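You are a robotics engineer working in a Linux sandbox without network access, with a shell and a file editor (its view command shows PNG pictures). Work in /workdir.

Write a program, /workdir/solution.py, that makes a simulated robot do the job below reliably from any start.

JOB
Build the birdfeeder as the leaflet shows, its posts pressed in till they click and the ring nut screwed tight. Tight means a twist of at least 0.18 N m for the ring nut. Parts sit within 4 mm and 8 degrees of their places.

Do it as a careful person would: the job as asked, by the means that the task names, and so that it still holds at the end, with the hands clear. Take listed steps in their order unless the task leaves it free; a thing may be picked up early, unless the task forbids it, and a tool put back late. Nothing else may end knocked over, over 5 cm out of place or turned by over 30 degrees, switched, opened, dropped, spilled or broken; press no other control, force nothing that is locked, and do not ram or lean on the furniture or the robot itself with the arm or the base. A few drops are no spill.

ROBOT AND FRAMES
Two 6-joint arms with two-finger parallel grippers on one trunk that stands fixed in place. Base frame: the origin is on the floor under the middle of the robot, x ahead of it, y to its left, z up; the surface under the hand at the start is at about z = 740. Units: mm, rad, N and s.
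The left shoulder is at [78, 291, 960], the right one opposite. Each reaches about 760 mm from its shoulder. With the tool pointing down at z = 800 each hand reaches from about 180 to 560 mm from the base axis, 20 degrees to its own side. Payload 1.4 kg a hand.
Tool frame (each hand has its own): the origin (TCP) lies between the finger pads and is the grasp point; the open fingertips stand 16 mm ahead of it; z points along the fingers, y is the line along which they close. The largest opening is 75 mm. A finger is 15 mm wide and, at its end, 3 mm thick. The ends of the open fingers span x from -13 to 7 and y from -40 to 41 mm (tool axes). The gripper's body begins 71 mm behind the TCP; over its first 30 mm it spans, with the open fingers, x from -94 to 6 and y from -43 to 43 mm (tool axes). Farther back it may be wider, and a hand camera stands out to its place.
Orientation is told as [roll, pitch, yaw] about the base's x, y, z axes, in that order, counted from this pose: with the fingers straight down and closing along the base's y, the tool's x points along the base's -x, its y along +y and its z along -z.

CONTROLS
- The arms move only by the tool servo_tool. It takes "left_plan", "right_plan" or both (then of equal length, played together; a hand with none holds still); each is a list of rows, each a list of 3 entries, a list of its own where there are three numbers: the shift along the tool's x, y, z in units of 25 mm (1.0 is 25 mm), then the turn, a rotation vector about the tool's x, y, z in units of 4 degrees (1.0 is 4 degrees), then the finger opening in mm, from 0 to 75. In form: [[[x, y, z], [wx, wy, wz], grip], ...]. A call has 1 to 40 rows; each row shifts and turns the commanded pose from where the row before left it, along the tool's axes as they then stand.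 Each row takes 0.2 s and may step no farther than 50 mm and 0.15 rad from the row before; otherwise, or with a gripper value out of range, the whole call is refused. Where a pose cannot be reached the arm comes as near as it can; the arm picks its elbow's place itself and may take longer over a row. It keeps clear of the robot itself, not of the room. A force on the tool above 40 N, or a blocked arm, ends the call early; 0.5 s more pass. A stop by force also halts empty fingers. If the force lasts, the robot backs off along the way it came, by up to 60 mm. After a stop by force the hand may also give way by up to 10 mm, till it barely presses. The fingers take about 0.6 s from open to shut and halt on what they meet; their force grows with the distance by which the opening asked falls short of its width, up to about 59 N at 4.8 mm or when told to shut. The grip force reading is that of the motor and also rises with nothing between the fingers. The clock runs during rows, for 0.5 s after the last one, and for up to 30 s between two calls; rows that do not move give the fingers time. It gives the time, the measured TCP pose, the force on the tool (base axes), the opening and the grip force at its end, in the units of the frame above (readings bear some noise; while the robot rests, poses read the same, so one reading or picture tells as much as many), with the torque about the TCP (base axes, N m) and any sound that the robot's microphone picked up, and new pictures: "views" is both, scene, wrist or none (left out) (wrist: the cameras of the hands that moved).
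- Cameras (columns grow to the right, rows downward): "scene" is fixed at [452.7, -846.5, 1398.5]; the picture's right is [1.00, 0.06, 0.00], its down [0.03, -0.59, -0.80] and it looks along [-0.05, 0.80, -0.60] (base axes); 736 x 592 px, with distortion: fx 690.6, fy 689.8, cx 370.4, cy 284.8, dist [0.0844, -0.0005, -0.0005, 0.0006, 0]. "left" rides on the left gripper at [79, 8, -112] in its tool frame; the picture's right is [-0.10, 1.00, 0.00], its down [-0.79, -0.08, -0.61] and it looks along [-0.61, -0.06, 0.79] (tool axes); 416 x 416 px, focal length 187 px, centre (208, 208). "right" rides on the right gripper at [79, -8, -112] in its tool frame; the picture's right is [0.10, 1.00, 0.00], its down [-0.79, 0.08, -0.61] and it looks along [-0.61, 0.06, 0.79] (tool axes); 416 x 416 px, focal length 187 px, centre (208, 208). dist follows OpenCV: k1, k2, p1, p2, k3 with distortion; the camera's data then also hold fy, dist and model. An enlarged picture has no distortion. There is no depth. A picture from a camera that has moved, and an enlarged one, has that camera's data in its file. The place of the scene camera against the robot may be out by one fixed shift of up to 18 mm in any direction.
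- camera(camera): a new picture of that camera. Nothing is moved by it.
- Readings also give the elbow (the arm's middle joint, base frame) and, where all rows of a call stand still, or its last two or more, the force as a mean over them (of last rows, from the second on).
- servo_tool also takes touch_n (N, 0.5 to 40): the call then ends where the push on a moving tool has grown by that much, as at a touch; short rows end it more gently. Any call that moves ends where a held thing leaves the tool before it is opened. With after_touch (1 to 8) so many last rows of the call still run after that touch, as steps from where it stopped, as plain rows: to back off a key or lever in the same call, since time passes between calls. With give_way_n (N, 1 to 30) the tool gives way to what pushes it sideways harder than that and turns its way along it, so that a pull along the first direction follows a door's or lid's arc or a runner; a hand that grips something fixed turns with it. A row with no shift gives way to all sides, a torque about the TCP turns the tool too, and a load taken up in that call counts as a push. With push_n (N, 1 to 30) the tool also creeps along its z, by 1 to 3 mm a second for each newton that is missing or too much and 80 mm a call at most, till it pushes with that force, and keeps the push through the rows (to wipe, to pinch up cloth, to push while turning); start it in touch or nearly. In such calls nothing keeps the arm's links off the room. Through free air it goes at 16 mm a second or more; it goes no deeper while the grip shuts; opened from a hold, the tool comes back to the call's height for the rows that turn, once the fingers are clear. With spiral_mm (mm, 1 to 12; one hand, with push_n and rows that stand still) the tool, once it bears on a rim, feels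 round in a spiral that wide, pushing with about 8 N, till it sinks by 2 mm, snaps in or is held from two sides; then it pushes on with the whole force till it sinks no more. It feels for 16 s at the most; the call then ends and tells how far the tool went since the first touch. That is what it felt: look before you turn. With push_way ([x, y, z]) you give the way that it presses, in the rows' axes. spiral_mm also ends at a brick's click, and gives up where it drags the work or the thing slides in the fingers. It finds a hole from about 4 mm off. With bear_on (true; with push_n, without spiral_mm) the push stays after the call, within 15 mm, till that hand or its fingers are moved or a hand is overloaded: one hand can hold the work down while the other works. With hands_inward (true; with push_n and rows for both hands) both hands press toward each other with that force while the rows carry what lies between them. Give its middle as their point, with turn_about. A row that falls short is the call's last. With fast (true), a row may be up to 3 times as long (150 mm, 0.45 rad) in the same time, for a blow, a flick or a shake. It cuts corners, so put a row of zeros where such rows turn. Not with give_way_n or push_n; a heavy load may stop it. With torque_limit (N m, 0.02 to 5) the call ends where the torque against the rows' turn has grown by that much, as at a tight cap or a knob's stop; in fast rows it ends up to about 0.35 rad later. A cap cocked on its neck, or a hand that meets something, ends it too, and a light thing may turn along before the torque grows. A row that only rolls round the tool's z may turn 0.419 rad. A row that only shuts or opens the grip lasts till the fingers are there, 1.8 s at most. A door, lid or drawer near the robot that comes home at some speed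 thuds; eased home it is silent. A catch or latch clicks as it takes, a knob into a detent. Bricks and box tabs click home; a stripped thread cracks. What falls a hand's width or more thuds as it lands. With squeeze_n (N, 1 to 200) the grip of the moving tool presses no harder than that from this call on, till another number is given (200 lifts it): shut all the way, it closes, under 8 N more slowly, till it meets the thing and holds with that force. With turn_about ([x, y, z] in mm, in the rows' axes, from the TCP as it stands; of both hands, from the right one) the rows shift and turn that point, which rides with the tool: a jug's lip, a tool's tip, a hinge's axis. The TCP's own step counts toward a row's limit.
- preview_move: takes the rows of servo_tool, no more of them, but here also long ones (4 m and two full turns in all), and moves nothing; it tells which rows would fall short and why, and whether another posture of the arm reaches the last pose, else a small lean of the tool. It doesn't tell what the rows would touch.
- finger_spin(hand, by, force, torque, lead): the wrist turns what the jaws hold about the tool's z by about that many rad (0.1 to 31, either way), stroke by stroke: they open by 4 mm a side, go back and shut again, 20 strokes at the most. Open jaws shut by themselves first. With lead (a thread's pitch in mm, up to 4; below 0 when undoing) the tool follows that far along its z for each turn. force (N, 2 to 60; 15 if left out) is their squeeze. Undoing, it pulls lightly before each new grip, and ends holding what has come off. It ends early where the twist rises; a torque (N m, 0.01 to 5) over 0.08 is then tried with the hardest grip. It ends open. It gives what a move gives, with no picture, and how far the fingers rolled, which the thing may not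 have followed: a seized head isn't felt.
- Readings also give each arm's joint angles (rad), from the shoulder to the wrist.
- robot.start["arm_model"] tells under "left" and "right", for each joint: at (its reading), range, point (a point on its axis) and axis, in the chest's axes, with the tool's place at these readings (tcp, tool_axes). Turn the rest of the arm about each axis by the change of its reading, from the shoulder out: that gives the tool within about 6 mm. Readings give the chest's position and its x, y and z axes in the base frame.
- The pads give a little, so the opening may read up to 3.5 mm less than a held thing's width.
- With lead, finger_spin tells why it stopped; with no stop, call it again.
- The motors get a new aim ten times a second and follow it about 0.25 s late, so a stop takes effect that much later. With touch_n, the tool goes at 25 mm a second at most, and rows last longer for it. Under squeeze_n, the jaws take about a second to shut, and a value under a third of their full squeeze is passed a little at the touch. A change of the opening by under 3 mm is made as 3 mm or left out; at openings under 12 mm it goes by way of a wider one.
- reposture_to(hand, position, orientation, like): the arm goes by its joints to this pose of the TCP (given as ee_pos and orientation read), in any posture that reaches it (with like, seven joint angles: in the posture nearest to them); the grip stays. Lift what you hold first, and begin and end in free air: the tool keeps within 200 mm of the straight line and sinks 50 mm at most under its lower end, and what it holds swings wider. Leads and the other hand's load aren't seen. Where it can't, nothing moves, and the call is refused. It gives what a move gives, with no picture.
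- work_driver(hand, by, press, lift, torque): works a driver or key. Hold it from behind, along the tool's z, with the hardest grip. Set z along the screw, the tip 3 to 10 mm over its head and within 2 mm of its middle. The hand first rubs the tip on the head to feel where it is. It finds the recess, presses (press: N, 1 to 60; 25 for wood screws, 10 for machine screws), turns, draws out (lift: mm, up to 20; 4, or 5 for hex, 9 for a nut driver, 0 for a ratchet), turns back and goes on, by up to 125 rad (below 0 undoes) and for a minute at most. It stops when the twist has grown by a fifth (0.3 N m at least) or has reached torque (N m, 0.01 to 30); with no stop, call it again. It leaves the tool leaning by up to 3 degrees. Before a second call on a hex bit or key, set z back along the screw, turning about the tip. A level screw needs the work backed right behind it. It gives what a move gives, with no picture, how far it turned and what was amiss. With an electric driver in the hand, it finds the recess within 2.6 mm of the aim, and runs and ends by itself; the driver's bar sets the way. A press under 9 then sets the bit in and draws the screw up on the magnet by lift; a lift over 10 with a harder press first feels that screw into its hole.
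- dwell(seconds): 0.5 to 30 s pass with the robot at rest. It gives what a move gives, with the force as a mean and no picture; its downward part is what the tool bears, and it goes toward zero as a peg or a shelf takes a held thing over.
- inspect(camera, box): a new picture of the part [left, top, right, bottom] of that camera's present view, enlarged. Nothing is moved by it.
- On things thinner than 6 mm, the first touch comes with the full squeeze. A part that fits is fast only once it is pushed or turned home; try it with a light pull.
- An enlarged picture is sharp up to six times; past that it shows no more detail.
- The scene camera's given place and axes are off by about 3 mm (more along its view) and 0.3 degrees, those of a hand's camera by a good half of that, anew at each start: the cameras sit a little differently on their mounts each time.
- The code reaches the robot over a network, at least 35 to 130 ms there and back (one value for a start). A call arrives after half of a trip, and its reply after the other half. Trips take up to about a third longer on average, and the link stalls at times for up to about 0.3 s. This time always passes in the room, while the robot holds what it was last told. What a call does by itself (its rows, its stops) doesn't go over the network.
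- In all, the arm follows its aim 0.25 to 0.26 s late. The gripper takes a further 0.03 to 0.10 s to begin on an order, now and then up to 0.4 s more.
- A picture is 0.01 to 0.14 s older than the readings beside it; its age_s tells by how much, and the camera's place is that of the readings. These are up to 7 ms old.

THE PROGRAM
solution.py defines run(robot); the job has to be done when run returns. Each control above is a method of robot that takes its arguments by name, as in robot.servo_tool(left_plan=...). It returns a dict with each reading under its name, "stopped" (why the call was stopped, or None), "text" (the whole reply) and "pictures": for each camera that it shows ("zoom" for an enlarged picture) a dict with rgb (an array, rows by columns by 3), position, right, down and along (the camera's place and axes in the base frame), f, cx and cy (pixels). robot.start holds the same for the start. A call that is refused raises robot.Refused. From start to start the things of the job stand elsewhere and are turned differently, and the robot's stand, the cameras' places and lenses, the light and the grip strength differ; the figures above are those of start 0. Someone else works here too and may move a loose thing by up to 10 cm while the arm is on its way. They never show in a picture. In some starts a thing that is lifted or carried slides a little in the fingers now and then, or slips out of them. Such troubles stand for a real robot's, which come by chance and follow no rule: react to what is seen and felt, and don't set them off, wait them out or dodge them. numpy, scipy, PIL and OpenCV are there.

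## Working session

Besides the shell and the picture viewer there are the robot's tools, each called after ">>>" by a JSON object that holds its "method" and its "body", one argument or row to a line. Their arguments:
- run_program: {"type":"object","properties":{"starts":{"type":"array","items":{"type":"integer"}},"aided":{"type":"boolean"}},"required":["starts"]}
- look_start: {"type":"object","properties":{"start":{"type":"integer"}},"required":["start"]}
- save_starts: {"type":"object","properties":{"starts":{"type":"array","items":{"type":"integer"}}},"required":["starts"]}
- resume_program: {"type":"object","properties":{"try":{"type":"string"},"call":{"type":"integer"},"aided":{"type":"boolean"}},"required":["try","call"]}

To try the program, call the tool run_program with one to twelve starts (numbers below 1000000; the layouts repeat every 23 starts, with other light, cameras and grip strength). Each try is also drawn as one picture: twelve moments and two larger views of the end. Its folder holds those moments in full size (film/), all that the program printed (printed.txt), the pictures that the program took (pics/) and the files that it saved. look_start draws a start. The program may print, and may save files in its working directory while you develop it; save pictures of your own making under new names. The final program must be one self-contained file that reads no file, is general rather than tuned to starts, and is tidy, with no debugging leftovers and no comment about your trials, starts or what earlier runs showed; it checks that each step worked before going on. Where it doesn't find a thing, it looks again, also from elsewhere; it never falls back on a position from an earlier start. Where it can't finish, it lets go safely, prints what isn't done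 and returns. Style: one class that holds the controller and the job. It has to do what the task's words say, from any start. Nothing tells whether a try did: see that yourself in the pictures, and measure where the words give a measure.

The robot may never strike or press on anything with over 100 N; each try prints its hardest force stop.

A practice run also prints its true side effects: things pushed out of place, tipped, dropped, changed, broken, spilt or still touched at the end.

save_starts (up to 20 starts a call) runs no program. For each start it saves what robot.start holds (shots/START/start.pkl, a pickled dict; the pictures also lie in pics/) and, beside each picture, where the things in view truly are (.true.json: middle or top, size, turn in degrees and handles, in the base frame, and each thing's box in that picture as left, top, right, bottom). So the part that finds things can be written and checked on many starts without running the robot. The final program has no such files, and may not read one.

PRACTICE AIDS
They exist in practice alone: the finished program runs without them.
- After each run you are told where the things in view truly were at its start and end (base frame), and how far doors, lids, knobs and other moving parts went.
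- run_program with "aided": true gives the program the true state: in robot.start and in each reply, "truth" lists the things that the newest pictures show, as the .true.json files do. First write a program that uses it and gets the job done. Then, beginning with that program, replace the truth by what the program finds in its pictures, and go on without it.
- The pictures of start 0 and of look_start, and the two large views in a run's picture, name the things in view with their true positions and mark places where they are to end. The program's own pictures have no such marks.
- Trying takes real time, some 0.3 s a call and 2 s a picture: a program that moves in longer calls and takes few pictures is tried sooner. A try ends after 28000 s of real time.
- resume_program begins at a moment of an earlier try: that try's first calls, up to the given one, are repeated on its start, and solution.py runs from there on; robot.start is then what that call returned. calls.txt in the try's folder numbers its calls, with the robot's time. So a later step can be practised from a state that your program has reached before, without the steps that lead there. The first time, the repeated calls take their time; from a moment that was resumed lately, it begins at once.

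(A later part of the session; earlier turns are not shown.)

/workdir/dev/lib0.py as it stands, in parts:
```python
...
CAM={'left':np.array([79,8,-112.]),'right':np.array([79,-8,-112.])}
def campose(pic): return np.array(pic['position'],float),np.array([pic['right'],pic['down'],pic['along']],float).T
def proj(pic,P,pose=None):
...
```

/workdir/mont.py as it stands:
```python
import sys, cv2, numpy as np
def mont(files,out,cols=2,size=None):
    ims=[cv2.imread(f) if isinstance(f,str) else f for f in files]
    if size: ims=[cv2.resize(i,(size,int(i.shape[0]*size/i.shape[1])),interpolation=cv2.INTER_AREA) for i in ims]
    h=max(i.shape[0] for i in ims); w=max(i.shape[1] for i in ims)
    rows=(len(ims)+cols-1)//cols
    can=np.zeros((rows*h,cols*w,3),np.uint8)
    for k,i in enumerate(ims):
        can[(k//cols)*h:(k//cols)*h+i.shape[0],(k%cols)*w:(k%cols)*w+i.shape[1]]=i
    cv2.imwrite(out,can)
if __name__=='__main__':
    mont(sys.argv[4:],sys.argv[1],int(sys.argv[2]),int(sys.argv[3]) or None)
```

>>> {"method": "run_program", "body": {
  "starts": [1,2,6],
  "aided": true
}}

```text
start 1: the program ran to its end; ended at 119 s after 136 calls; force stops 0; side effects: none; picture: runs/007_start1/film.png
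truly, at the start (base frame, mm): birdfeeder base middle [513.0, 71.0, 851.0], turned -102.0 degrees; seed cone middle [531.0, 294.0, 761.0], turned -78.0 degrees; amber pane middle [523.0, -183.0, 798.0], turned -90.0 degrees; bird perch middle [415.0, -94.0, 761.0], turned -174.0 degrees; amber pane middle [523.0, -307.0, 798.0], turned -90.0 degrees; bird perch middle [513.0, -497.0, 761.0], turned 49.0 degrees; amber pane middle [471.0, -183.0, 798.0], turned -90.0 degrees; bird perch middle [651.0, -195.0, 761.0], turned 116.0 degrees; amber pane middle [471.0, -307.0, 798.0], turned -90.0 degrees; bird perch middle [315.0, -86.0, 761.0], turned -103.0 degrees; jelly cup middle [318.0, 60.0, 753.0], turned 82.0 degrees; jelly cup middle [390.0, 266.0, 753.0], turned 48.0 degrees; top frame middle [362.0, 489.0, 746.0], turned -22.0 degrees; birdfeeder roof middle [603.0, 452.0, 773.0], turned 88.0 degrees; roof washer middle [329.0, 297.0, 742.0], turned 50.0 degrees; corner post middle [580.0, -140.0, 812.0], turned -90.0 degrees
truly, at the end (base frame, mm): birdfeeder base middle [513.0, 71.0, 851.0], turned -102.0 degrees; seed cone middle [531.0, 294.0, 761.0], turned -78.0 degrees; amber pane middle [523.0, -183.0, 798.0], turned -90.0 degrees; bird perch middle [415.0, -94.0, 761.0], turned -174.0 degrees; amber pane middle [523.0, -307.0, 798.0], turned -90.0 degrees; bird perch middle [513.0, -497.0, 761.0], turned 49.0 degrees; amber pane middle [471.0, -183.0, 798.0], turned -90.0 degrees; bird perch middle [651.0, -195.0, 761.0], turned 116.0 degrees; amber pane middle [471.0, -307.0, 798.0], turned -90.0 degrees; bird perch middle [315.0, -86.0, 761.0], turned -103.0 degrees; jelly cup middle [318.0, 60.0, 753.0], turned 82.0 degrees; jelly cup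 middle [390.0, 266.0, 753.0], turned 48.0 degrees; top frame middle [362.0, 489.0, 746.0], turned -22.0 degrees; birdfeeder roof middle [603.0, 452.0, 773.0], turned 88.0 degrees; roof washer middle [329.0, 297.0, 742.0], turned 50.0 degrees; corner post middle [580.0, -140.0, 812.0], turned -90.0 degrees
.6 to [ 457.91 -116.32  950.  ] err [-0.21 -0.08 -0.3 ] [-0.09  0.27 -0.62] F [-1.4, -0.5, -1.5] w 74.9 
r t 66.6 to [429.8  -87.63 953.57] err [0.1  1.03 1.23] [ 0.39  0.04 -0.45] F [-0.7, -0.6, -0.9] w 74.9 
r t 70.2 to [ 277.44   36.71 1004.41] err [0.36 0.79 0.89] [0.38 0.01 0.27] F [-1.6, -3.2, -1.5] w 74.9 
r t 72.3 to [ 329.97 -106.17  950.  ] err [ 0.13  0.67 -0.3 ] [-0.11  0.12 -0.38] F [2.5, 2.5, 1.2] w 74.9 
r t 75.1 to [ 376.95 -328.73 1037.59] err [-0.05 -1.47 -0.49] [-0.22 -0.47 -0.4 ] F [-2.9, 1.9, -2.6] w 74.9 
r t 78.8 to [296.15  27.89 968.09] err [ 0.05 -0.29  0.51] [ 0.01 -0.18  0.08] F [-1.6, -4.1, -1.7] w 74.9 
r t 81.6 to [ 384.81  -54.56 1025.31] err [ 1.09 -0.34  1.09] [ 0.32 -0.43 -0.55] F [-2.8, -4.1, -2.4] w 74.9 
r t 84.0 to [ 310.16 -217.58  950.  ] err [-0.86  1.18  0.  ] [-0.32  0.18 -0.29] F [2.1, 0.7, 0.8] w 74.9 
r t 86.0 to [ 408.59 -156.49 1005.95] err [-1.09  0.39  0.35] [ 0.38 -0.03 -0.55] F [-4.6, -2.0, -1.9] w 74.9 
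r t 87.8 to [ 375.91 -106.7   950.  ] err [-0.81 -0.8   0.1 ] [0.16 0.02 0.22] F [3.5, 1.7, 2.0] w 74.9 
r t 89.2 to [376.24 -66.57 950.  ] err [-0.14 -1.13 -0.4 ] [ 0.17  0.14 -0.58] F [2.2, 1.9, 0.4] w 74.9 
r t 91.2 to [ 289.33 -130.51 1035.74] err [ 0.27  0.41 -0.54] [ 0.   -0.25 -0.6 ] F [-0.1, 1.9, -0.3] w 74.9 
r t 93.5 to [ 262.8  -311.31 1018.33] err [0.5  2.11 0.07] [ 0.41 -0.22 -0.25] F [1.3, 0.0, 1.5] w 74.9 
r t 96.7 to [244.31   3.86 952.89] err [-1.31 -0.56 -1.39] [-0.28  0.    0.03] F [-0.9, -3.9, 0.2] w 74.9 
r t 98.5 to [ 284.55 -102.01  950.  ] err [ 0.75 -0.49  0.  ] [-0.13 -0.13  0.21] F [1.6, 1.5, 1.8] w 74.9 
r t 100.7 to [ 239.28  -98.81 1009.41] err [ 0.22 -0.49 -0.61] [ 0.19 -0.46 -0.32] F [-1.6, -2.1, -2.5] w 74.9 
r t 103.1 to [421.51 -84.93 950.  ] err [ 0.49 -0.67 -0.7 ] [-0.25 -0.13 -0.3 ] F [-3.7, -0.2, -0.7] w 74.9 
r t 105.7 to [364.03   3.24 950.  ] err [0.27 0.06 1.1 ] [ 0.38 -0.44  0.32] F [-2.5, -3.9, -2.0] w 74.9 
r t 109.1 to [ 473.43 -323.68  950.  ] err [-0.73 -0.32 -0.1 ] [-0.31 -0.1  -0.27] F [-3.5, 1.2, -0.5] w 74.9 
r t 112.3 to [ 300.12  -88.84 1032.82] err [0.48 1.24 0.48] [ 0.27 -0.2   0.13] F [-1.9, -2.3, -2.5] w 74.9 
r t 114.5 to [337.6    9.54 950.  ] err [ 0.2  -0.44  0.9 ] [ 0.22 -0.21 -0.34] F [-3.9, -2.2, -0.1] w 74.9 
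r t 116.3 to [296.61 -29.51 950.  ] err [0.49 1.01 1.4 ] [ 0.47 -0.27  0.14] F [-2.7, -3.6, -1.2] w 74.9 
r t 119.2 to [ 260. -300. 1000.] err [ 0.5  0.  -1.3] [-0.11 -0.06 -0.18] F [-1.7, -0.1, -1.2] w 74.9 
real 142.39437866210938

start 2: the program ran to its end; ended at 120 s after 136 calls; force stops 0; side effects: none; picture: runs/007_start2/film.png
truly, at the start (base frame, mm): birdfeeder base middle [464.0, 138.0, 851.0], turned 79.0 degrees; seed cone middle [528.0, 373.0, 761.0], turned -154.0 degrees; amber pane middle [473.0, -83.0, 798.0], turned -90.0 degrees; bird perch middle [262.0, -297.0, 761.0], turned 49.0 degrees; amber pane middle [473.0, -207.0, 798.0], turned -90.0 degrees; bird perch middle [665.0, -298.0, 761.0], turned 84.0 degrees; amber pane middle [421.0, -83.0, 798.0], turned -90.0 degrees; bird perch middle [261.0, -111.0, 761.0], turned -34.0 degrees; amber pane middle [421.0, -207.0, 798.0], turned -90.0 degrees; bird perch middle [268.0, 27.0, 761.0], turned 42.0 degrees; jelly cup middle [233.0, 116.0, 753.0], turned 2.0 degrees; jelly cup middle [408.0, 349.0, 753.0], turned -97.0 degrees; top frame middle [293.0, 463.0, 746.0], turned 171.0 degrees; birdfeeder roof middle [526.0, 541.0, 773.0], turned -102.0 degrees; roof washer middle [263.0, 173.0, 742.0], turned -168.0 degrees; corner post middle [530.0, -40.0, 812.0], turned -90.0 degrees
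truly, at the end (base frame, mm): birdfeeder base middle [464.0, 138.0, 851.0], turned 79.0 degrees; seed cone middle [528.0, 373.0, 761.0], turned -154.0 degrees; amber pane middle [473.0, -83.0, 798.0], turned -90.0 degrees; bird perch middle [262.0, -297.0, 761.0], turned 49.0 degrees; amber pane middle [473.0, -207.0, 798.0], turned -90.0 degrees; bird perch middle [665.0, -298.0, 761.0], turned 84.0 degrees; amber pane middle [421.0, -83.0, 798.0], turned -90.0 degrees; bird perch middle [261.0, -111.0, 761.0], turned -34.0 degrees; amber pane middle [421.0, -207.0, 798.0], turned -90.0 degrees; bird perch middle [268.0, 27.0, 761.0], turned 42.0 degrees; jelly cup middle [233.0, 116.0, 753.0], turned 2.0 degrees; jelly cup middle [408.0, 349.0, 753.0], turned -97.0 degrees; top frame middle [293.0, 463.0, 746.0], turned 171.0 degrees; birdfeeder roof middle [526.0, 541.0, 773.0], turned -102.0 degrees; roof washer middle [263.0, 173.0, 742.0], turned -168.0 degrees; corner post middle [530.0, -40.0, 812.0], turned -90.0 degrees
 to [ 301.85 -300.67  976.51] err [-0.85 -0.23 -0.01] [-0.12  0.37 -0.19] F [1.0, 0.1, 0.7] w 74.9 
r t 70.8 to [ 443.65 -235.4   950.  ] err [-1.15 -1.2  -0.8 ] [-0.   -0.05 -0.25] F [-3.8, 0.3, -1.6] w 74.9 
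r t 72.7 to [ 363.49 -183.76 1011.38] err [ 1.11 -1.94 -1.18] [-0.24 -0.26  0.08] F [4.3, -0.4, 1.5] w 74.9 
r t 74.5 to [ 455.23 -171.67  950.  ] err [ 0.07 -1.23  0.5 ] [ 0.43 -0.18 -0.14] F [-5.8, -1.0, -2.5] w 74.9 
r t 76.6 to [397.18 -76.44 999.19] err [-0.28 -0.86 -1.09] [0.1  0.33 0.42] F [0.1, -0.4, -2.0] w 74.9 
r t 78.5 to [371.85  -1.11 950.  ] err [ 1.05 -0.69  0.5 ] [-0.22  0.06  0.34] F [1.6, 1.2, 1.1] w 74.9 
r t 81.2 to [ 379.96 -228.65  980.32] err [ 0.84  0.45 -0.12] [-0.12 -0.07 -0.37] F [-2.5, 0.7, -2.4] w 74.9 
r t 84.2 to [459.64  16.74 950.  ] err [-1.84 -1.24 -0.2 ] [-0.36 -0.32 -0.22] F [-3.7, -1.6, -0.3] w 74.9 
r t 87.1 to [ 250.63 -134.99 1013.36] err [1.07 0.59 0.04] [ 0.45 -0.25  0.4 ] F [2.6, 1.9, 0.4] w 74.9 
r t 89.5 to [351.35  26.84 986.12] err [0.95 0.86 1.48] [ 0.15 -0.29 -0.43] F [-2.3, -3.0, -2.7] w 74.9 
r t 92.4 to [ 386.83 -214.31 1036.49] err [ 0.57 -1.59 -0.89] [-0.17 -0.28  0.02] F [-2.5, 1.0, -2.6] w 74.9 
r t 94.1 to [ 375.02 -268.98  983.21] err [ 1.28  0.88 -1.91] [0.26 0.38 0.54] F [0.6, -0.4, -0.3] w 74.9 
r t 95.9 to [ 384.55 -227.65 1028.58] err [1.75 0.35 0.62] [ 0.14  0.21 -0.18] F [-3.2, -1.3, -2.3] w 74.9 
r t 98.0 to [ 304.42 -122.32 1011.44] err [-1.22  0.52 -0.64] [-0.06  0.38  0.45] F [1.4, -0.3, -0.4] w 74.9 
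r t 100.3 to [231.63 -52.17 982.34] err [-1.63 -1.33  0.86] [-0.06  0.4   0.86] F [-1.1, -3.1, -1.1] w 74.9 
r t 103.0 to [ 287.86 -265.51  950.  ] err [ 1.34 -0.99  1.2 ] [-0.49 -0.12 -0.2 ] F [-1.7, 0.9, -2.3] w 74.9 
r t 104.7 to [ 348.92 -204.86  959.52] err [ 1.18 -2.24 -1.92] [-0.36  0.02  0.05] F [-2.2, 0.1, -0.8] w 74.9 
r t 107.2 to [475.13 -60.01 950.  ] err [-0.73  0.11 -2.8 ] [-0.25  0.12 -0.31] F [4.8, 1.5, 0.9] w 74.9 
r t 110.0 to [ 280.51 -102.69 1038.01] err [-1.21  0.29 -1.21] [ 0.19 -0.1   0.79] F [-0.1, -0.1, -2.5] w 74.9 
r t 112.3 to [ 439.11 -151.53 1037.62] err [ 0.59  0.13 -0.42] [-0.04 -0.36 -0.09] F [-2.5, -1.2, -1.3] w 74.9 
r t 114.5 to [427.77 -48.04 950.  ] err [-1.67  0.44  1.3 ] [-0.09  0.21 -0.34] F [-2.6, -0.8, 0.5] w 74.9 
r t 117.5 to [ 238.79 -252.85  977.62] err [0.81 0.35 0.48] [ 0.07 -0.33  0.28] F [0.8, 1.2, 1.0] w 74.9 
r t 119.8 to [ 260. -300. 1000.] err [2.  0.4 0. ] [ 0.29 -0.06  0.43] F [-3.0, -1.5, -2.0] w 74.9 
real 131.7970428466797

start 6: the program ran to its end; ended at 112 s after 136 calls; force stops 0; side effects: none; picture: runs/007_start6/film.png
truly, at the start (base frame, mm): birdfeeder base middle [479.0, -10.0, 851.0], turned 91.0 degrees; seed cone middle [426.0, 209.0, 761.0], turned -15.0 degrees; amber pane middle [473.0, -233.0, 798.0], turned -90.0 degrees; bird perch middle [630.0, -496.0, 761.0], turned 118.0 degrees; amber pane middle [473.0, -357.0, 798.0], turned -90.0 degrees; bird perch middle [264.0, -448.0, 761.0], turned -13.0 degrees; amber pane middle [421.0, -233.0, 798.0], turned -90.0 degrees; bird perch middle [658.0, -347.0, 761.0], turned -81.0 degrees; amber pane middle [421.0, -357.0, 798.0], turned -90.0 degrees; bird perch middle [492.0, -507.0, 761.0], turned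 -121.0 degrees; jelly cup middle [554.0, 166.0, 753.0], turned -107.0 degrees; jelly cup middle [244.0, 68.0, 753.0], turned -40.0 degrees; top frame middle [333.0, 448.0, 746.0], turned -90.0 degrees; birdfeeder roof middle [589.0, 342.0, 773.0], turned -164.0 degrees; roof washer middle [330.0, 144.0, 742.0], turned -100.0 degrees; corner post middle [530.0, -190.0, 812.0], turned -90.0 degrees
truly, at the end (base frame, mm): birdfeeder base middle [479.0, -10.0, 851.0], turned 91.0 degrees; seed cone middle [426.0, 209.0, 761.0], turned -15.0 degrees; amber pane middle [473.0, -233.0, 798.0], turned -90.0 degrees; bird perch middle [630.0, -496.0, 761.0], turned 118.0 degrees; amber pane middle [473.0, -357.0, 798.0], turned -90.0 degrees; bird perch middle [264.0, -448.0, 761.0], turned -13.0 degrees; amber pane middle [421.0, -233.0, 798.0], turned -90.0 degrees; bird perch middle [658.0, -347.0, 761.0], turned -81.0 degrees; amber pane middle [421.0, -357.0, 798.0], turned -90.0 degrees; bird perch middle [492.0, -507.0, 761.0], turned -121.0 degrees; jelly cup middle [554.0, 166.0, 753.0], turned -107.0 degrees; jelly cup middle [244.0, 68.0, 753.0], turned -40.0 degrees; top frame middle [333.0, 448.0, 746.0], turned -90.0 degrees; birdfeeder roof middle [589.0, 342.0, 773.0], turned -164.0 degrees; roof washer middle [330.0, 144.0, 742.0], turned -100.0 degrees; corner post middle [530.0, -190.0, 812.0], turned -90.0 degrees
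395.2   994.18] err [-0.3  -0.8  -0.48] [-0.23 -0.05 -0.46] F [-1.9, 2.5, -2.3] w 74.9 
r t 61.4 to [ 400.09 -295.53  950.  ] err [-0.09  1.13  0.1 ] [ 0.33 -0.01 -0.35] F [-3.1, 1.1, -0.7] w 74.9 
r t 63.2 to [ 444.27 -321.59 1039.28] err [-0.07  0.09 -1.88] [-0.39  0.34  0.38] F [-0.7, 0.5, -1.8] w 74.9 
r t 64.9 to [ 417.12 -389.83  978.93] err [-0.12  1.93 -0.23] [ 0.16 -0.12  0.3 ] F [1.2, -0.8, 0.0] w 74.9 
r t 66.9 to [ 417.6  -222.42 1005.12] err [-2.1  -0.38 -1.22] [-0.25  0.24  0.12] F [0.1, -0.3, -0.1] w 74.9 
r t 68.7 to [ 319.41 -184.04  972.19] err [-1.11 -0.36 -0.59] [-0.1   0.13  0.74] F [2.5, 0.2, 0.8] w 74.9 
r t 71.2 to [ 405.45 -389.2  1031.85] err [-0.85 -0.2   0.35] [-0.22  0.02 -0.19] F [-3.7, 2.5, -2.0] w 74.9 
r t 73.2 to [ 301.09 -247.11 1031.17] err [ 1.71  1.61 -0.77] [ 0.37 -0.47  0.29] F [2.6, 0.6, 2.3] w 74.9 
r t 77.1 to [309.54 -38.45 980.27] err [0.46 0.05 0.73] [ 0.39 -0.09  0.47] F [-2.7, -3.1, -2.3] w 74.9 
r t 81.1 to [ 463.1  -113.25  950.  ] err [ 0.7   0.45 -0.1 ] [-0.12 -0.11 -0.41] F [-7.3, -3.2, -1.7] w 74.9 
r t 83.8 to [323.12 -89.52 950.  ] err [-0.72 -0.08 -0.3 ] [-0.25 -0.01  0.32] F [3.3, 1.8, 1.7] w 74.9 
r t 85.6 to [ 352.77 -203.01 1016.05] err [ 0.83  0.41 -0.55] [ 0.45 -0.24  0.12] F [-1.2, 0.0, -1.3] w 74.9 
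r t 87.7 to [353.75 -39.57 950.  ] err [0.15 0.67 0.7 ] [ 0.45 -0.03  0.79] F [-3.6, -2.8, -1.4] w 74.9 
r t 91.0 to [ 375.27 -377.64  970.08] err [ 0.83  1.24 -0.58] [-0.12  0.11 -0.06] F [-3.4, 1.7, -1.1] w 74.9 
r t 93.1 to [ 353.55 -266.77 1004.28] err [ 1.35  1.47 -1.38] [ 0.44 -0.01  0.2 ] F [-1.3, 0.3, -2.0] w 74.9 
r t 97.1 to [ 307.48 -182.29 1033.03] err [ 0.12  1.39 -0.63] [ 0.22 -0.05  0.64] F [2.3, 0.7, 2.3] w 74.9 
r t 98.6 to [ 304.09 -202.64  950.  ] err [0.81 1.04 0.1 ] [-0.11  0.07 -0.12] F [0.0, 0.4, 2.1] w 74.9 
r t 101.8 to [ 443.4  -102.9   986.15] err [-0.5   0.5  -0.25] [-0.07 -0.19 -0.38] F [-4.3, -0.6, -2.5] w 74.9 
r t 103.6 to [ 360.53 -211.18  972.48] err [ 0.77  1.98 -0.78] [ 0.57  0.07 -0.23] F [3.1, 1.3, 0.8] w 74.9 
r t 106.3 to [ 279.65   -3.18 1009.42] err [ 0.05 -0.02  0.08] [ 0.42 -0.19  0.48] F [-2.5, -2.3, -1.2] w 74.9 
r t 107.5 to [ 292.99   -3.93 1032.21] err [-1.19 -0.07 -1.01] [-0.08  0.37 -0.09] F [2.7, 2.2, 2.4] w 74.9 
r t 110.0 to [ 409.26 -180.92  954.02] err [-0.06  0.32 -1.42] [ 0.05  0.33 -0.27] F [1.5, -0.1, 1.9] w 74.9 
r t 112.0 to [ 260. -300. 1000.] err [ 0.2  1.  -1.3] [ 0.4  -0.06  0.56] F [-1.1, 0.4, -3.0] w 74.9 
real 125.91845440864563
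```

```bash
cd /workdir; ls runs; tail -n 3 runs/00[789]*/printed.txt
```

```text
002_start1
003_start1
004_start4
005_start1
006_start1
007_start1
007_start2
007_start6
==> runs/007_start1/printed.txt <==
r t 116.3 to [296.61 -29.51 950.  ] err [0.49 1.01 1.4 ] [ 0.47 -0.27  0.14] F [-2.7, -3.6, -1.2] w 74.9 
r t 119.2 to [ 260. -300. 1000.] err [ 0.5  0.  -1.3] [-0.11 -0.06 -0.18] F [-1.7, -0.1, -1.2] w 74.9 
real 142.39437866210938

==> runs/007_start2/printed.txt <==
r t 117.5 to [ 238.79 -252.85  977.62] err [0.81 0.35 0.48] [ 0.07 -0.33  0.28] F [0.8, 1.2, 1.0] w 74.9 
r t 119.8 to [ 260. -300. 1000.] err [2.  0.4 0. ] [ 0.29 -0.06  0.43] F [-3.0, -1.5, -2.0] w 74.9 
real 131.7970428466797

==> runs/007_start6/printed.txt <==
r t 110.0 to [ 409.26 -180.92  954.02] err [-0.06  0.32 -1.42] [ 0.05  0.33 -0.27] F [1.5, -0.1, 1.9] w 74.9 
r t 112.0 to [ 260. -300. 1000.] err [ 0.2  1.  -1.3] [ 0.4  -0.06  0.56] F [-1.1, 0.4, -3.0] w 74.9 
real 125.91845440864563
```

```bash
cd /workdir; python3 -c "
import pickle, mont
L=pickle.load(open('runs/007_start1/log.pkl','rb'))
ims=[l['pic']['rgb'][...,::-1] for l in L[1:] if l['tag']=='zoom']
mont.mont(ims[0:4]+ims[22:26]+[l['pic']['rgb'][...,::-1] for l in L[1:] if l['tag']=='full'][22:26],'pics/a.png',4)"
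```

```text
(no output)
```

View /workdir/pics/a.png

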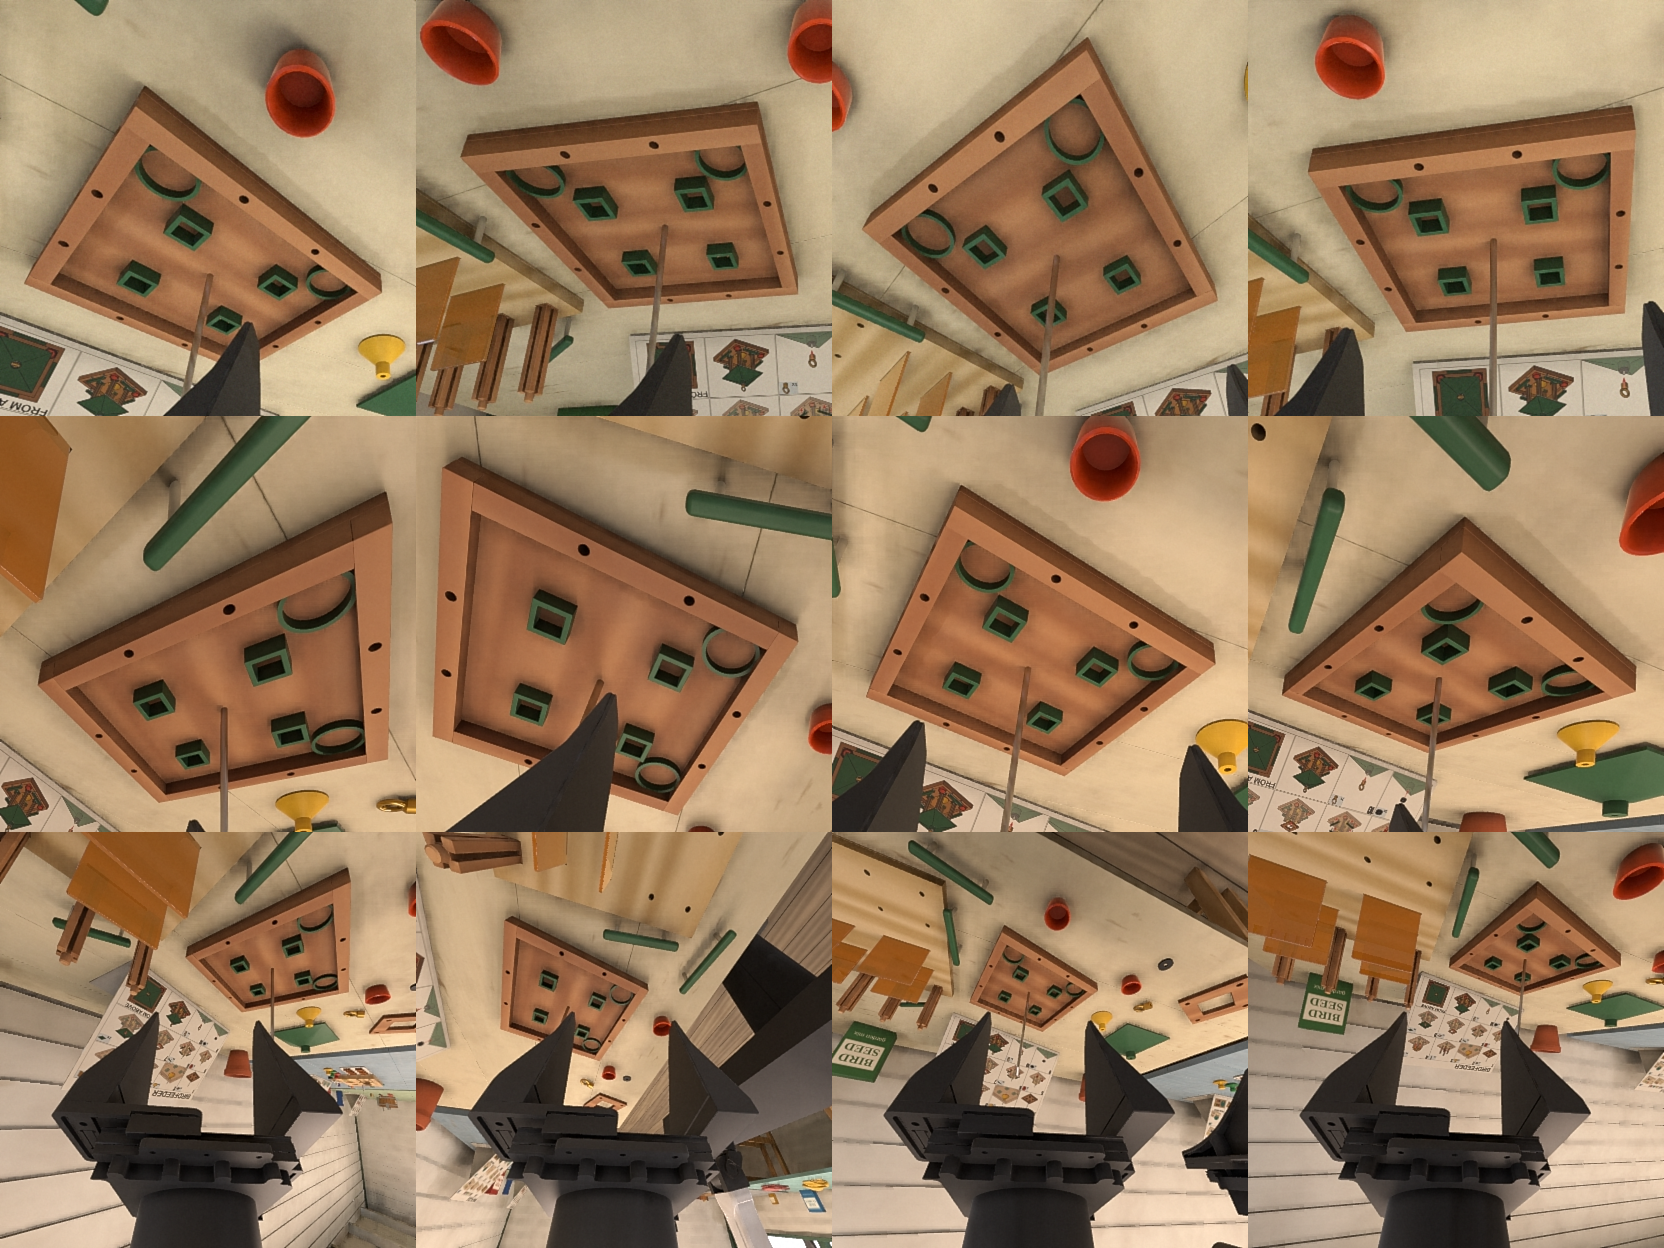

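```bash
cd /workdir; cat > dev/vis.py <<'E'
import numpy as np, cv2
from scipy.spatial.transform import Rotation as Rot
np.set_printoptions(precision=2,suppress=True,linewidth=170)
def ex(w): return cv2.Rodrigues(np.asarray(w,float))[0]
def rv(R): return Rot.from_matrix(R).as_rotvec()
def pose(p=(0,0,0),R=np.eye(3)):
    T=np.eye(4); T[:3,:3]=R; T[:3,3]=p; return T
def inv(T): return pose(-T[:3,:3].T@T[:3,3],T[:3,:3].T)
def app(T,P): return np.asarray(P,float)@T[:3,:3].T+T[:3,3]
def flat(x,y,z,yaw): return pose((x,y,z),ex((0,0,yaw)))

class Shape:
    def __init__(s):
        s.P=np.zeros((0,3)); s.T=np.zeros((0,3)); s.tubes=[]; s.boxes=[]; s.cyls=[]
    def line(s,a,b,n):
        a,b=np.array(a,float),np.array(b,float); t=(np.arange(n)+1)/(n+1)
        s.P=np.vstack([s.P,a+np.outer(t,b-a)]); s.T=np.vstack([s.T,np.tile((b-a)/np.linalg.norm(b-a),(n,1))])
    def rect(s,x,y,z,hx,hy,n,m=None):
        for k in (-1,1):
            s.line((x-hx,y+k*hy,z),(x+hx,y+k*hy,z),n); s.line((x+k*hx,y-hy,z),(x+k*hx,y+hy,z),m or n)
    def risers(s,x,y,z0,z1,hx,hy,n):
        for i in (-1,1):
            for j in (-1,1): s.line((x+i*hx,y+j*hy,z0),(x+i*hx,y+j*hy,z1),n)
    def circle(s,x,y,z,r,n):
        a=np.arange(n)*2*np.pi/n; c,d=np.cos(a),np.sin(a)
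        s.P=np.vstack([s.P,np.c_[x+r*c,y+r*d,z+0*a]]); s.T=np.vstack([s.T,np.c_[-d,c,0*a]])
    def box(s,x,y,z0,z1,hx,hy): s.boxes.append((x-hx,y-hy,z0,x+hx,y+hy,z1))
    def tube(s,x,y,z0,z1,r0,r1,n,solid=True):
        if n: s.tubes.append((x,y,z0,z1,r0,r1,n))
        if solid: s.cyls.append((x,y,z0,z1,r0,r1))
    def edges(s,eye):
        P,T=[s.P],[s.T]
        for x,y,z0,z1,r0,r1,n in s.tubes:
            d=np.hypot(eye[0]-x,eye[1]-y); c=np.clip((r0+(r1-r0)*(eye[2]-z0)/(z1-z0))/d,-1,1)
            t=(np.arange(n)+1)/(n+1)
            for k in (-1,1):
                a=np.arctan2(eye[1]-y,eye[0]-x)+k*np.arccos(c); u=np.array([np.cos(a),np.sin(a),0])
                A=np.array([x,y,z0])+r0*u; B=np.array([x,y,z1])+r1*u
                P.append(A+np.outer(t,B-A)); T.append(np.tile((B-A)/np.linalg.norm(B-A)*(abs(c)<1),(n,1)))
        return np.vstack(P),np.vstack(T)
    def hides(s,eye,P,grow=-0.15):
        D=P-eye; out=np.zeros(len(P),bool)
        D=np.where(np.abs(D)<1e-9,1e-9,D)
        if s.boxes:
            B=np.array(s.boxes); a=(B[:,None,:3]-grow-eye)/D; b=(B[:,None,3:]+grow-eye)/D
            t0=np.minimum(a,b).max(2); t1=np.maximum(a,b).min(2)
            out|=((t0<t1)&(t0<1)&(t1>0)).any(0)
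        for x,y,z0,z1,r0,r1 in s.cyls:
            a,b=(z0-grow-eye[2])/D[:,2],(z1+grow-eye[2])/D[:,2]
            t0,t1=np.maximum(np.minimum(a,b),0),np.minimum(np.maximum(a,b),1)
            k=(r1-r0)/(z1-z0); r=r0+grow+k*(eye[2]-z0); dr=k*D[:,2]; e=eye[:2]-(x,y)
            A=(D[:,:2]**2).sum(1)-dr*dr; B=D[:,:2]@e-r*dr; C=e@e-r*r
            f=lambda t:(A*t+2*B)*t+C
            tm=np.clip(-B/np.where(np.abs(A)<1e-9,1e-9,A),t0,t1)
            out|=(t0<t1)&(np.minimum(np.minimum(f(t0),f(t1)),f(tm))<0)
        return out

class View:
    def __init__(s,pic,T=None):
        s.rgb=pic['rgb']; s.f=pic['f']; s.c=np.array([pic['cx']-0.5,pic['cy']-0.5])
        R=np.array([pic['right'],pic['down'],pic['along']],float).T
        s.read=pose(pic['position'],Rot.from_matrix(R).as_matrix())
        s.T=s.read.copy() if T is None else T
        img=cv2.GaussianBlur(s.rgb.astype(np.float32),(0,0),0.8)
        s.gx=cv2.Scharr(img,-1,1,0)/32; s.gy=cv2.Scharr(img,-1,0,1)/32
    def px(s,P):
        X=(np.asarray(P,float)-s.T[:3,3])@s.T[:3,:3]
        return X[...,:2]/np.maximum(X[...,2:],1e-3)*s.f+s.c
    def ray(s,uv):
        uv=np.asarray(uv,float); d=np.concatenate([(uv-s.c)/s.f,np.ones(uv.shape[:-1]+(1,))],-1)
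        return d@s.T[:3,:3].T
    def on(s,uv,z):
        d=s.ray(uv); return s.T[:3,3]+d*(z-s.T[2,3])/d[...,2:]
    def samples(s,shape,T,others=()):
        eye=app(inv(T),s.T[:3,3]); P,D=shape.edges(eye)
        ok=~shape.hides(eye,P); W=app(T,P)
        for sh,To,grow in others:
            Ti=inv(To); ok&=~sh.hides(app(Ti,s.T[:3,3]),app(Ti,W),grow)
        uv=s.px(W); t=s.px(app(T,P+0.1*D))-uv; L=np.linalg.norm(t,axis=1)
        depth=(W-s.T[:3,3])@s.T[:3,2]
        h,w=s.rgb.shape[:2]
        ok&=(depth>20)&(L*depth>0.02*s.f)&(uv>3).all(1)&(uv<(w-4,h-4)).all(1)
        t/=np.maximum(L,1e-9)[:,None]
        return np.flatnonzero(ok),P[ok],uv[ok],np.c_[-t[ok,1],t[ok,0]]
    def strength(s,xy,n,smear=1.5):
        t=np.stack([n[:,1],-n[:,0]],1); gx=gy=0
        taps=(-smear,0,smear) if smear else (0,)
        for k in taps:
            m=(xy+k*t[:,None]).astype(np.float32)
            gx=gx+cv2.remap(s.gx,m,None,cv2.INTER_LINEAR); gy=gy+cv2.remap(s.gy,m,None,cv2.INTER_LINEAR)
        nx,ny=n[:,0,None,None],n[:,1,None,None]
        a=np.linalg.norm(gx*nx+gy*ny,axis=2); b=np.linalg.norm(gx*ny-gy*nx,axis=2)
        return np.maximum(a-b,0)/len(taps)
    def match(s,uv,n,reach):
        o=np.arange(-reach-1,reach+1.01,0.5)
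        g=s.strength(uv[:,None]+o[None,:,None]*n[:,None],n)
        mid=g[:,2:-2]; peak=(mid>=g[:,1:-3])&(mid>g[:,3:-1])&(mid>=g[:,:-4])&(mid>=g[:,4:])
        score=np.where(peak,mid/(mid+8)*np.exp(-(o[2:-2]/reach)**2),0)
        k=score.argmax(1)+2; i=np.arange(len(uv)); a,b,c=g[i,k-2],g[i,k],g[i,k+2]
        d=o[k]+np.clip(0.5*(a-c)/np.minimum(a-2*b+c,-1e-6),-0.5,0.5)
        return d,np.where(score.max(1)>0,b*b/(b*b+16),0)
    def shift(s,uv,n,reach):
        step=max(1.0,reach/16); o=np.arange(-reach,reach+0.01,step); G=np.stack(np.meshgrid(o,o),-1).reshape(-1,2)
        k=np.linspace(0,len(uv)-1,min(len(uv),250)).astype(int)
        g=s.strength(uv[k,None]+G[None],n[k],0)
        sc=(g/(g+6)).mean(0)*np.exp(-0.15*(G**2).sum(1)/reach**2)
        return G[sc.argmax()]

def moved(T,x,c):
    R=ex(x[3:]); return pose(c+x[:3]+R@(T[:3,3]-c),R@T[:3,:3])

def fit(views,shape,T,prior=(50,50,50,.5,.5,.5),reaches=(6,4,3,2,2,1.5),search=0,others=(),centre=(0,0,0)):
    T0=T; c0=app(T,centre); Wp=np.diag(1/np.array(prior,float)**2)
    shifts=None
    if search:
        shifts=[]
        for v in views:
            _,P,uv,n=v.samples(shape,T,others); shifts.append(v.shift(uv,n,search) if len(P)>5 else np.zeros(2))
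    for it,reach in enumerate(reaches):
        obs=[]
        for k,v in enumerate(views):
            _,P,uv,n=v.samples(shape,T,others)
            if len(P)<3: continue
            if it==0 and shifts is not None: uv=uv+shifts[k]
            d,w=v.match(uv,n,reach); obs.append((v,P,uv+d[:,None]*n,n,w))
        if not obs: return T,0,9,Wp
        for inner in range(4):
            c=app(T,centre); H=Wp.copy(); g=-Wp@np.r_[c-c0,rv(T[:3,:3]@T0[:3,:3].T)]; rs=[];ws=[]
            for v,P,tg,n,w in obs:
                W=app(T,P); X=(W-v.T[:3,3])@v.T[:3,:3]; xy=X[:,:2]/X[:,2:]
                r=((tg-xy*v.f-v.c)*n).sum(1)
                A=(np.c_[n,-(n*xy).sum(1)]*(v.f/X[:,2:]))@v.T[:3,:3].T
                J=np.c_[A,np.cross(W-c,A)]
                sc=reach*(0.6,0.45,0.3,0.3)[inner]+(search if it==0 and inner==0 else 0)
                ww=w/(1+(r/sc)**2)**2
                H+=J.T@(J*ww[:,None]); g+=J.T@(ww*r); rs.append(r); ws.append(w)
            T=moved(T,np.linalg.solve(H,g),c)
    r,w=np.concatenate(rs),np.concatenate(ws); good=(np.abs(r)<1)&(w>0.2)
    return T,good.mean(),np.sqrt(np.mean(r[good]**2)) if good.any() else 9,H

def draw(v,items,scale=2,others=()):
    im=cv2.resize(v.rgb[...,::-1],None,fx=scale,fy=scale,interpolation=cv2.INTER_CUBIC)
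    for sh,T in items:
        _,P,uv,n=v.samples(sh,T,others)
        if not len(P): continue
        d,w=v.match(uv,n,2)
        for p,dd,ww in zip((uv+0.5)*scale-0.5,d,w):
            cv2.circle(im,tuple(np.round(p*16).astype(int).tolist()),18,(255,255,0) if abs(dd)<1 and ww>0.2 else (255,0,255),-1,cv2.LINE_AA,4)
    return im
def load(prefix):
    import json
    j=json.load(open(prefix+'.json')); j['rgb']=cv2.imread(prefix+'.png')[...,::-1].copy(); return j
E
cat > /tmp/t.py <<'E'
import sys; sys.path.insert(0,'/workdir/dev')
from vis import *
v=View(load('runs/003_start1/pics/007_zoom'))
for z in (764,766,768,770):
    c=v.on([[259,93],[656,203],[506,534],[76,405]],z); print(z,np.linalg.norm(c-np.roll(c,1,0),axis=1),c.mean(0))
obj=np.array([[115,-115,0],[-115,-115,0],[-115,115,0],[115,115,0.]]); uv=np.array([[259,93],[656,203],[506,534],[76,405.]])
K=np.array([[v.f,0,v.c[0]],[0,v.f,v.c[1]],[0,0,1]])
ok,r,t=cv2.solvePnP(obj,uv,K,None); v.T=inv(pose(t.ravel(),ex(r.ravel())))
print(v.T)
print('inner',v.on([[278,120],[628,196+12],[490,503],[119,390]],0))
print('holes',v.on([[388,140],[510,174],[593,308],[546,409],[358,477],[227,437],[156,293],[212,198]],0))
for z in (-26,-24,-22): print('foot',z,v.on([[506,563],[80,431]],z).ravel())
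for z in (-18,-16,-14): print('rod',z,v.on([375,321],z))
for z in (-4,-2,0): print('sock',z,v.on([[315,195],[361,208],[343,241],[295,227],[471,240],[520,253],[505,288],[454,274]],z)[:,:2].ravel())
for z in (-8,-6): print('ring',z,v.on([[529,242],[568,212],[568,272]],z)[:,:2].ravel())
E
python3 /tmp/t.py
```

```text
764 [224.47 224.38 222.68 224.28] [513.6  98.1 764. ]
766 [224.08 223.99 222.3  223.89] [513.26  99.71 766.  ]
768 [223.69 223.6  221.91 223.5 ] [512.93 101.31 768.  ]
770 [223.3  223.21 221.52 223.11] [512.6  102.92 770.  ]
[[  -0.94   -0.26    0.23 -400.76]
 [  -0.35    0.71   -0.61  887.86]
 [  -0.     -0.65   -0.76 1165.1 ]
 [   0.      0.      0.      1.  ]]
inner [[  97.26 -100.47    0.  ]
 [-102.32 -105.92    0.  ]
 [-101.14   99.93    0.  ]
 [  98.72   99.35    0.  ]]
holes [[  35.47 -107.47    0.  ]
 [ -35.15 -107.06    0.  ]
 [-107.59  -34.34    0.  ]
 [-107.15   35.92    0.  ]
 [ -34.77  107.78    0.  ]
 [  35.64  107.61    0.  ]
 [ 108.     34.76    0.  ]
 [ 107.74  -35.75    0.  ]]
foot -26 [-114.52  113.56  -26.    117.17  112.73  -26.  ]
foot -24 [-115.    114.86  -24.    116.3   114.03  -24.  ]
foot -22 [-115.48  116.16  -22.    115.43  115.33  -22.  ]
rod -18 [  0.66  -0.77 -18.  ]
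rod -16 [ -0.01   0.74 -16.  ]
rod -14 [ -0.69   2.24 -14.  ]
sock -4 [ 58.67 -60.03  32.08 -59.95  32.2  -35.07  59.8  -35.33 -30.89 -59.18 -58.25 -59.66 -59.21 -34.38 -30.9  -34.08]
sock -2 [ 57.88 -58.41  31.34 -58.33  31.46 -33.49  59.01 -33.75 -31.52 -57.56 -58.84 -58.04 -59.79 -32.8  -31.53 -32.51]
sock 0 [ 57.1  -56.79  30.6  -56.71  30.72 -31.91  58.23 -32.17 -32.15 -55.94 -59.42 -56.42 -60.38 -31.22 -32.17 -30.93]
ring -8 [-58.9  -71.77 -71.16 -98.92 -85.21 -59.29]
ring -6 [-59.48 -70.13 -71.72 -97.24 -85.75 -57.68]
```

```bash
cd /workdir; cat > dev/models.py <<'E'
from vis import *
BASE=dict(H=24,w=15,fl=8,S=45,so=13.3,si=9.3,sh=23,rc=79,ro=21.5,ri=18.5,rh=16,hp=35,hc=107.5,hr=3.5,rr=3)
def base(H,w,fl,S,so,si,sh,rc,ro,ri,rh,hp,hc,hr,rr):
    s=Shape()
    s.rect(0,0,H,115,115,36); s.rect(0,0,H,115-w,115-w,30); s.rect(0,0,0,115,115,12); s.risers(0,0,0,H,115,115,4)
    s.box(0,0,0,fl,115,115)
    for k in(-1,1):
        s.box(k*(115-w/2),0,0,H,w/2,115); s.box(0,k*(115-w/2),0,H,115,w/2)
        s.circle(k*rc,-rc,rh,ro,24); s.circle(k*rc,-rc,rh,ri,24); s.circle(k*rc,-rc,fl,ro,12); s.tube(k*rc,-rc,fl,rh,ro,ro,0)
        for j in(-1,1):
            s.rect(k*S,j*S,sh,so,so,7); s.rect(k*S,j*S,sh,si,si,5); s.rect(k*S,j*S,fl,so,so,4); s.risers(k*S,j*S,fl,sh,so,so,3); s.box(k*S,j*S,0,sh,so,so)
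            s.circle(k*hp,j*hc,H,hr,8); s.circle(j*hc,k*hp,H,hr,8)
    s.tube(0,0,fl,220,rr,rr,30)
    return s
def bundle(fn,par,obs,free=None,iters=3,reach=2.5,others=None):
    """obs: list of [views,T]; refines dims and poses"""
    from scipy.optimize import least_squares
    par=dict(par); keys=free or list(par)
    for it in range(iters):
        sh=fn(**par); data=[]
        for k,(vs,T) in enumerate(obs):
            for v in vs:
                idx,P,uv,n=v.samples(sh,T,others[k] if others else ())
                if len(idx)<3: continue
                d,w=v.match(uv,n,reach); data.append((k,v,idx,uv+d[:,None]*n,n,w))
        def res(p,xs,only=None):
            s=fn(**{**par,**dict(zip(keys,p))}); out=[]
            for k,v,idx,tg,n,w in data:
                T=moved(obs[k][1],xs[k],obs[k][1][:3,3]); P=s.edges(app(inv(T),v.T[:3,3]))[0][idx]
                out.append(((tg-v.px(app(T,P)))*n).sum(1))
            return np.concatenate(out)
        p=np.array([par[k] for k in keys],float); xs=np.zeros((len(obs),6)); W=np.concatenate([d[5] for d in data]); own=np.concatenate([[d[0]]*len(d[2]) for d in data])
        for inner in range(3):
            r=res(p,xs); J=np.zeros((len(r),len(p)+6*len(obs)))
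            for i in range(len(p)):
                q=p.copy(); q[i]+=1e-3; J[:,i]=(res(q,xs)-r)/1e-3
            for i in range(6):
                x=xs.copy(); x[:,i]+=1e-4; J[np.arange(len(r)),len(p)+6*own+i]=(res(p,x)-r)/1e-4
            w=W/(1+(r/(reach*0.3))**2)**2; H=J.T@(J*w[:,None])+np.eye(J.shape[1])*0.05
            dx=-np.linalg.solve(H,J.T@(w*r)); p+=dx[:len(p)]; xs+=dx[len(p):].reshape(-1,6)
        par.update(zip(keys,p))
        for k in range(len(obs)): obs[k][1]=moved(obs[k][1],xs[k],obs[k][1][:3,3])
    sd=np.sqrt(np.diag(np.linalg.inv(H)))[:len(p)]*0.4
    print('rms %.2f in %.2f'%(np.sqrt((w*r*r).sum()/w.sum()),(np.abs(r)<1).mean()),' '.join('%s=%.2f(%.2f)'%(k,par[k],e) for k,e in zip(keys,sd)))
    return par
E
cat > /tmp/t.py <<'E'
import sys,pickle,time; sys.path.insert(0,'/workdir/dev'); sys.path.insert(0,'/workdir')
from models import *
import mont
sh=base(**BASE); obs=[]; ims=[]
for run in ('007_start1','007_start2','007_start6'):
    L=pickle.load(open(f'runs/{run}/log.pkl','rb')); b=L[0]; T0=flat(*b['centre'][:2],740,np.radians(b['yaw'])); L=L[1:]
    out=[]
    for a,z in zip(L[::2],L[1::2]):
        v=View(a['pic']); t=time.time()
        T,q,rms,_=fit([v],sh,T0,search=16,reaches=(4,3,3,2,2,1.5))
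        v2=View(z['pic']); T,q2,rms2,_=fit([v2],sh,T,reaches=(4,3,2,2,1.5))
        out.append('%.2f'%q2)
        if q2>0.6: obs.append([[v2],T]); z['T']=T
        z['q']=q2
        if len(ims)<4: ims.append(draw(v2,[(sh,T)]))
    print(run,' '.join(out),time.time()-t)
mont.mont(ims,'pics/a.png',2)
par=bundle(base,BASE,obs[::3])
E
python3 /tmp/t.py
```

```text
007_start1 0.76 0.82 0.85 0.82 0.68 0.79 0.73 0.80 0.58 0.81 0.81 0.76 0.71 0.71 0.79 0.83 0.74 0.84 0.75 0.86 0.74 0.79 0.81 0.74 0.82 0.79 0.79 0.82 0.85 0.79 0.81 0.81 0.83 0.83 0.73 0.82 0.79 0.81 0.81 0.78 0.77 0.84 0.81 0.65 0.07217907905578613
007_start2 0.59 0.43 0.77 0.78 0.79 0.49 0.76 0.54 0.63 0.66 0.65 0.65 0.71 0.79 0.73 0.51 0.80 0.79 0.83 0.83 0.82 0.80 0.29 0.65 0.80 0.67 0.81 0.81 0.77 0.84 0.83 0.89 0.76 0.70 0.72 0.79 0.77 0.74 0.74 0.74 0.85 0.76 0.78 0.68 0.07571148872375488
007_start6 0.79 0.79 0.84 0.74 0.73 0.65 0.80 0.86 0.53 0.80 0.79 0.85 0.77 0.62 0.41 0.43 0.77 0.72 0.78 0.77 0.81 0.84 0.78 0.77 0.77 0.76 0.79 0.85 0.78 0.63 0.64 0.51 0.45 0.59 0.85 0.68 0.33 0.86 0.73 0.88 0.74 0.78 0.59 0.83 0.07731914520263672
rms 0.19 in 0.91 H=23.18(0.02) w=16.04(0.01) fl=7.74(0.03) S=45.01(0.01) so=13.38(0.01) si=9.41(0.01) sh=21.05(0.03) rc=79.03(0.01) ro=21.37(0.02) ri=18.34(0.02) rh=15.33(0.03) hp=35.00(0.01) hc=107.04(0.01) hr=3.29(0.01) rr=2.87(0.01)
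```

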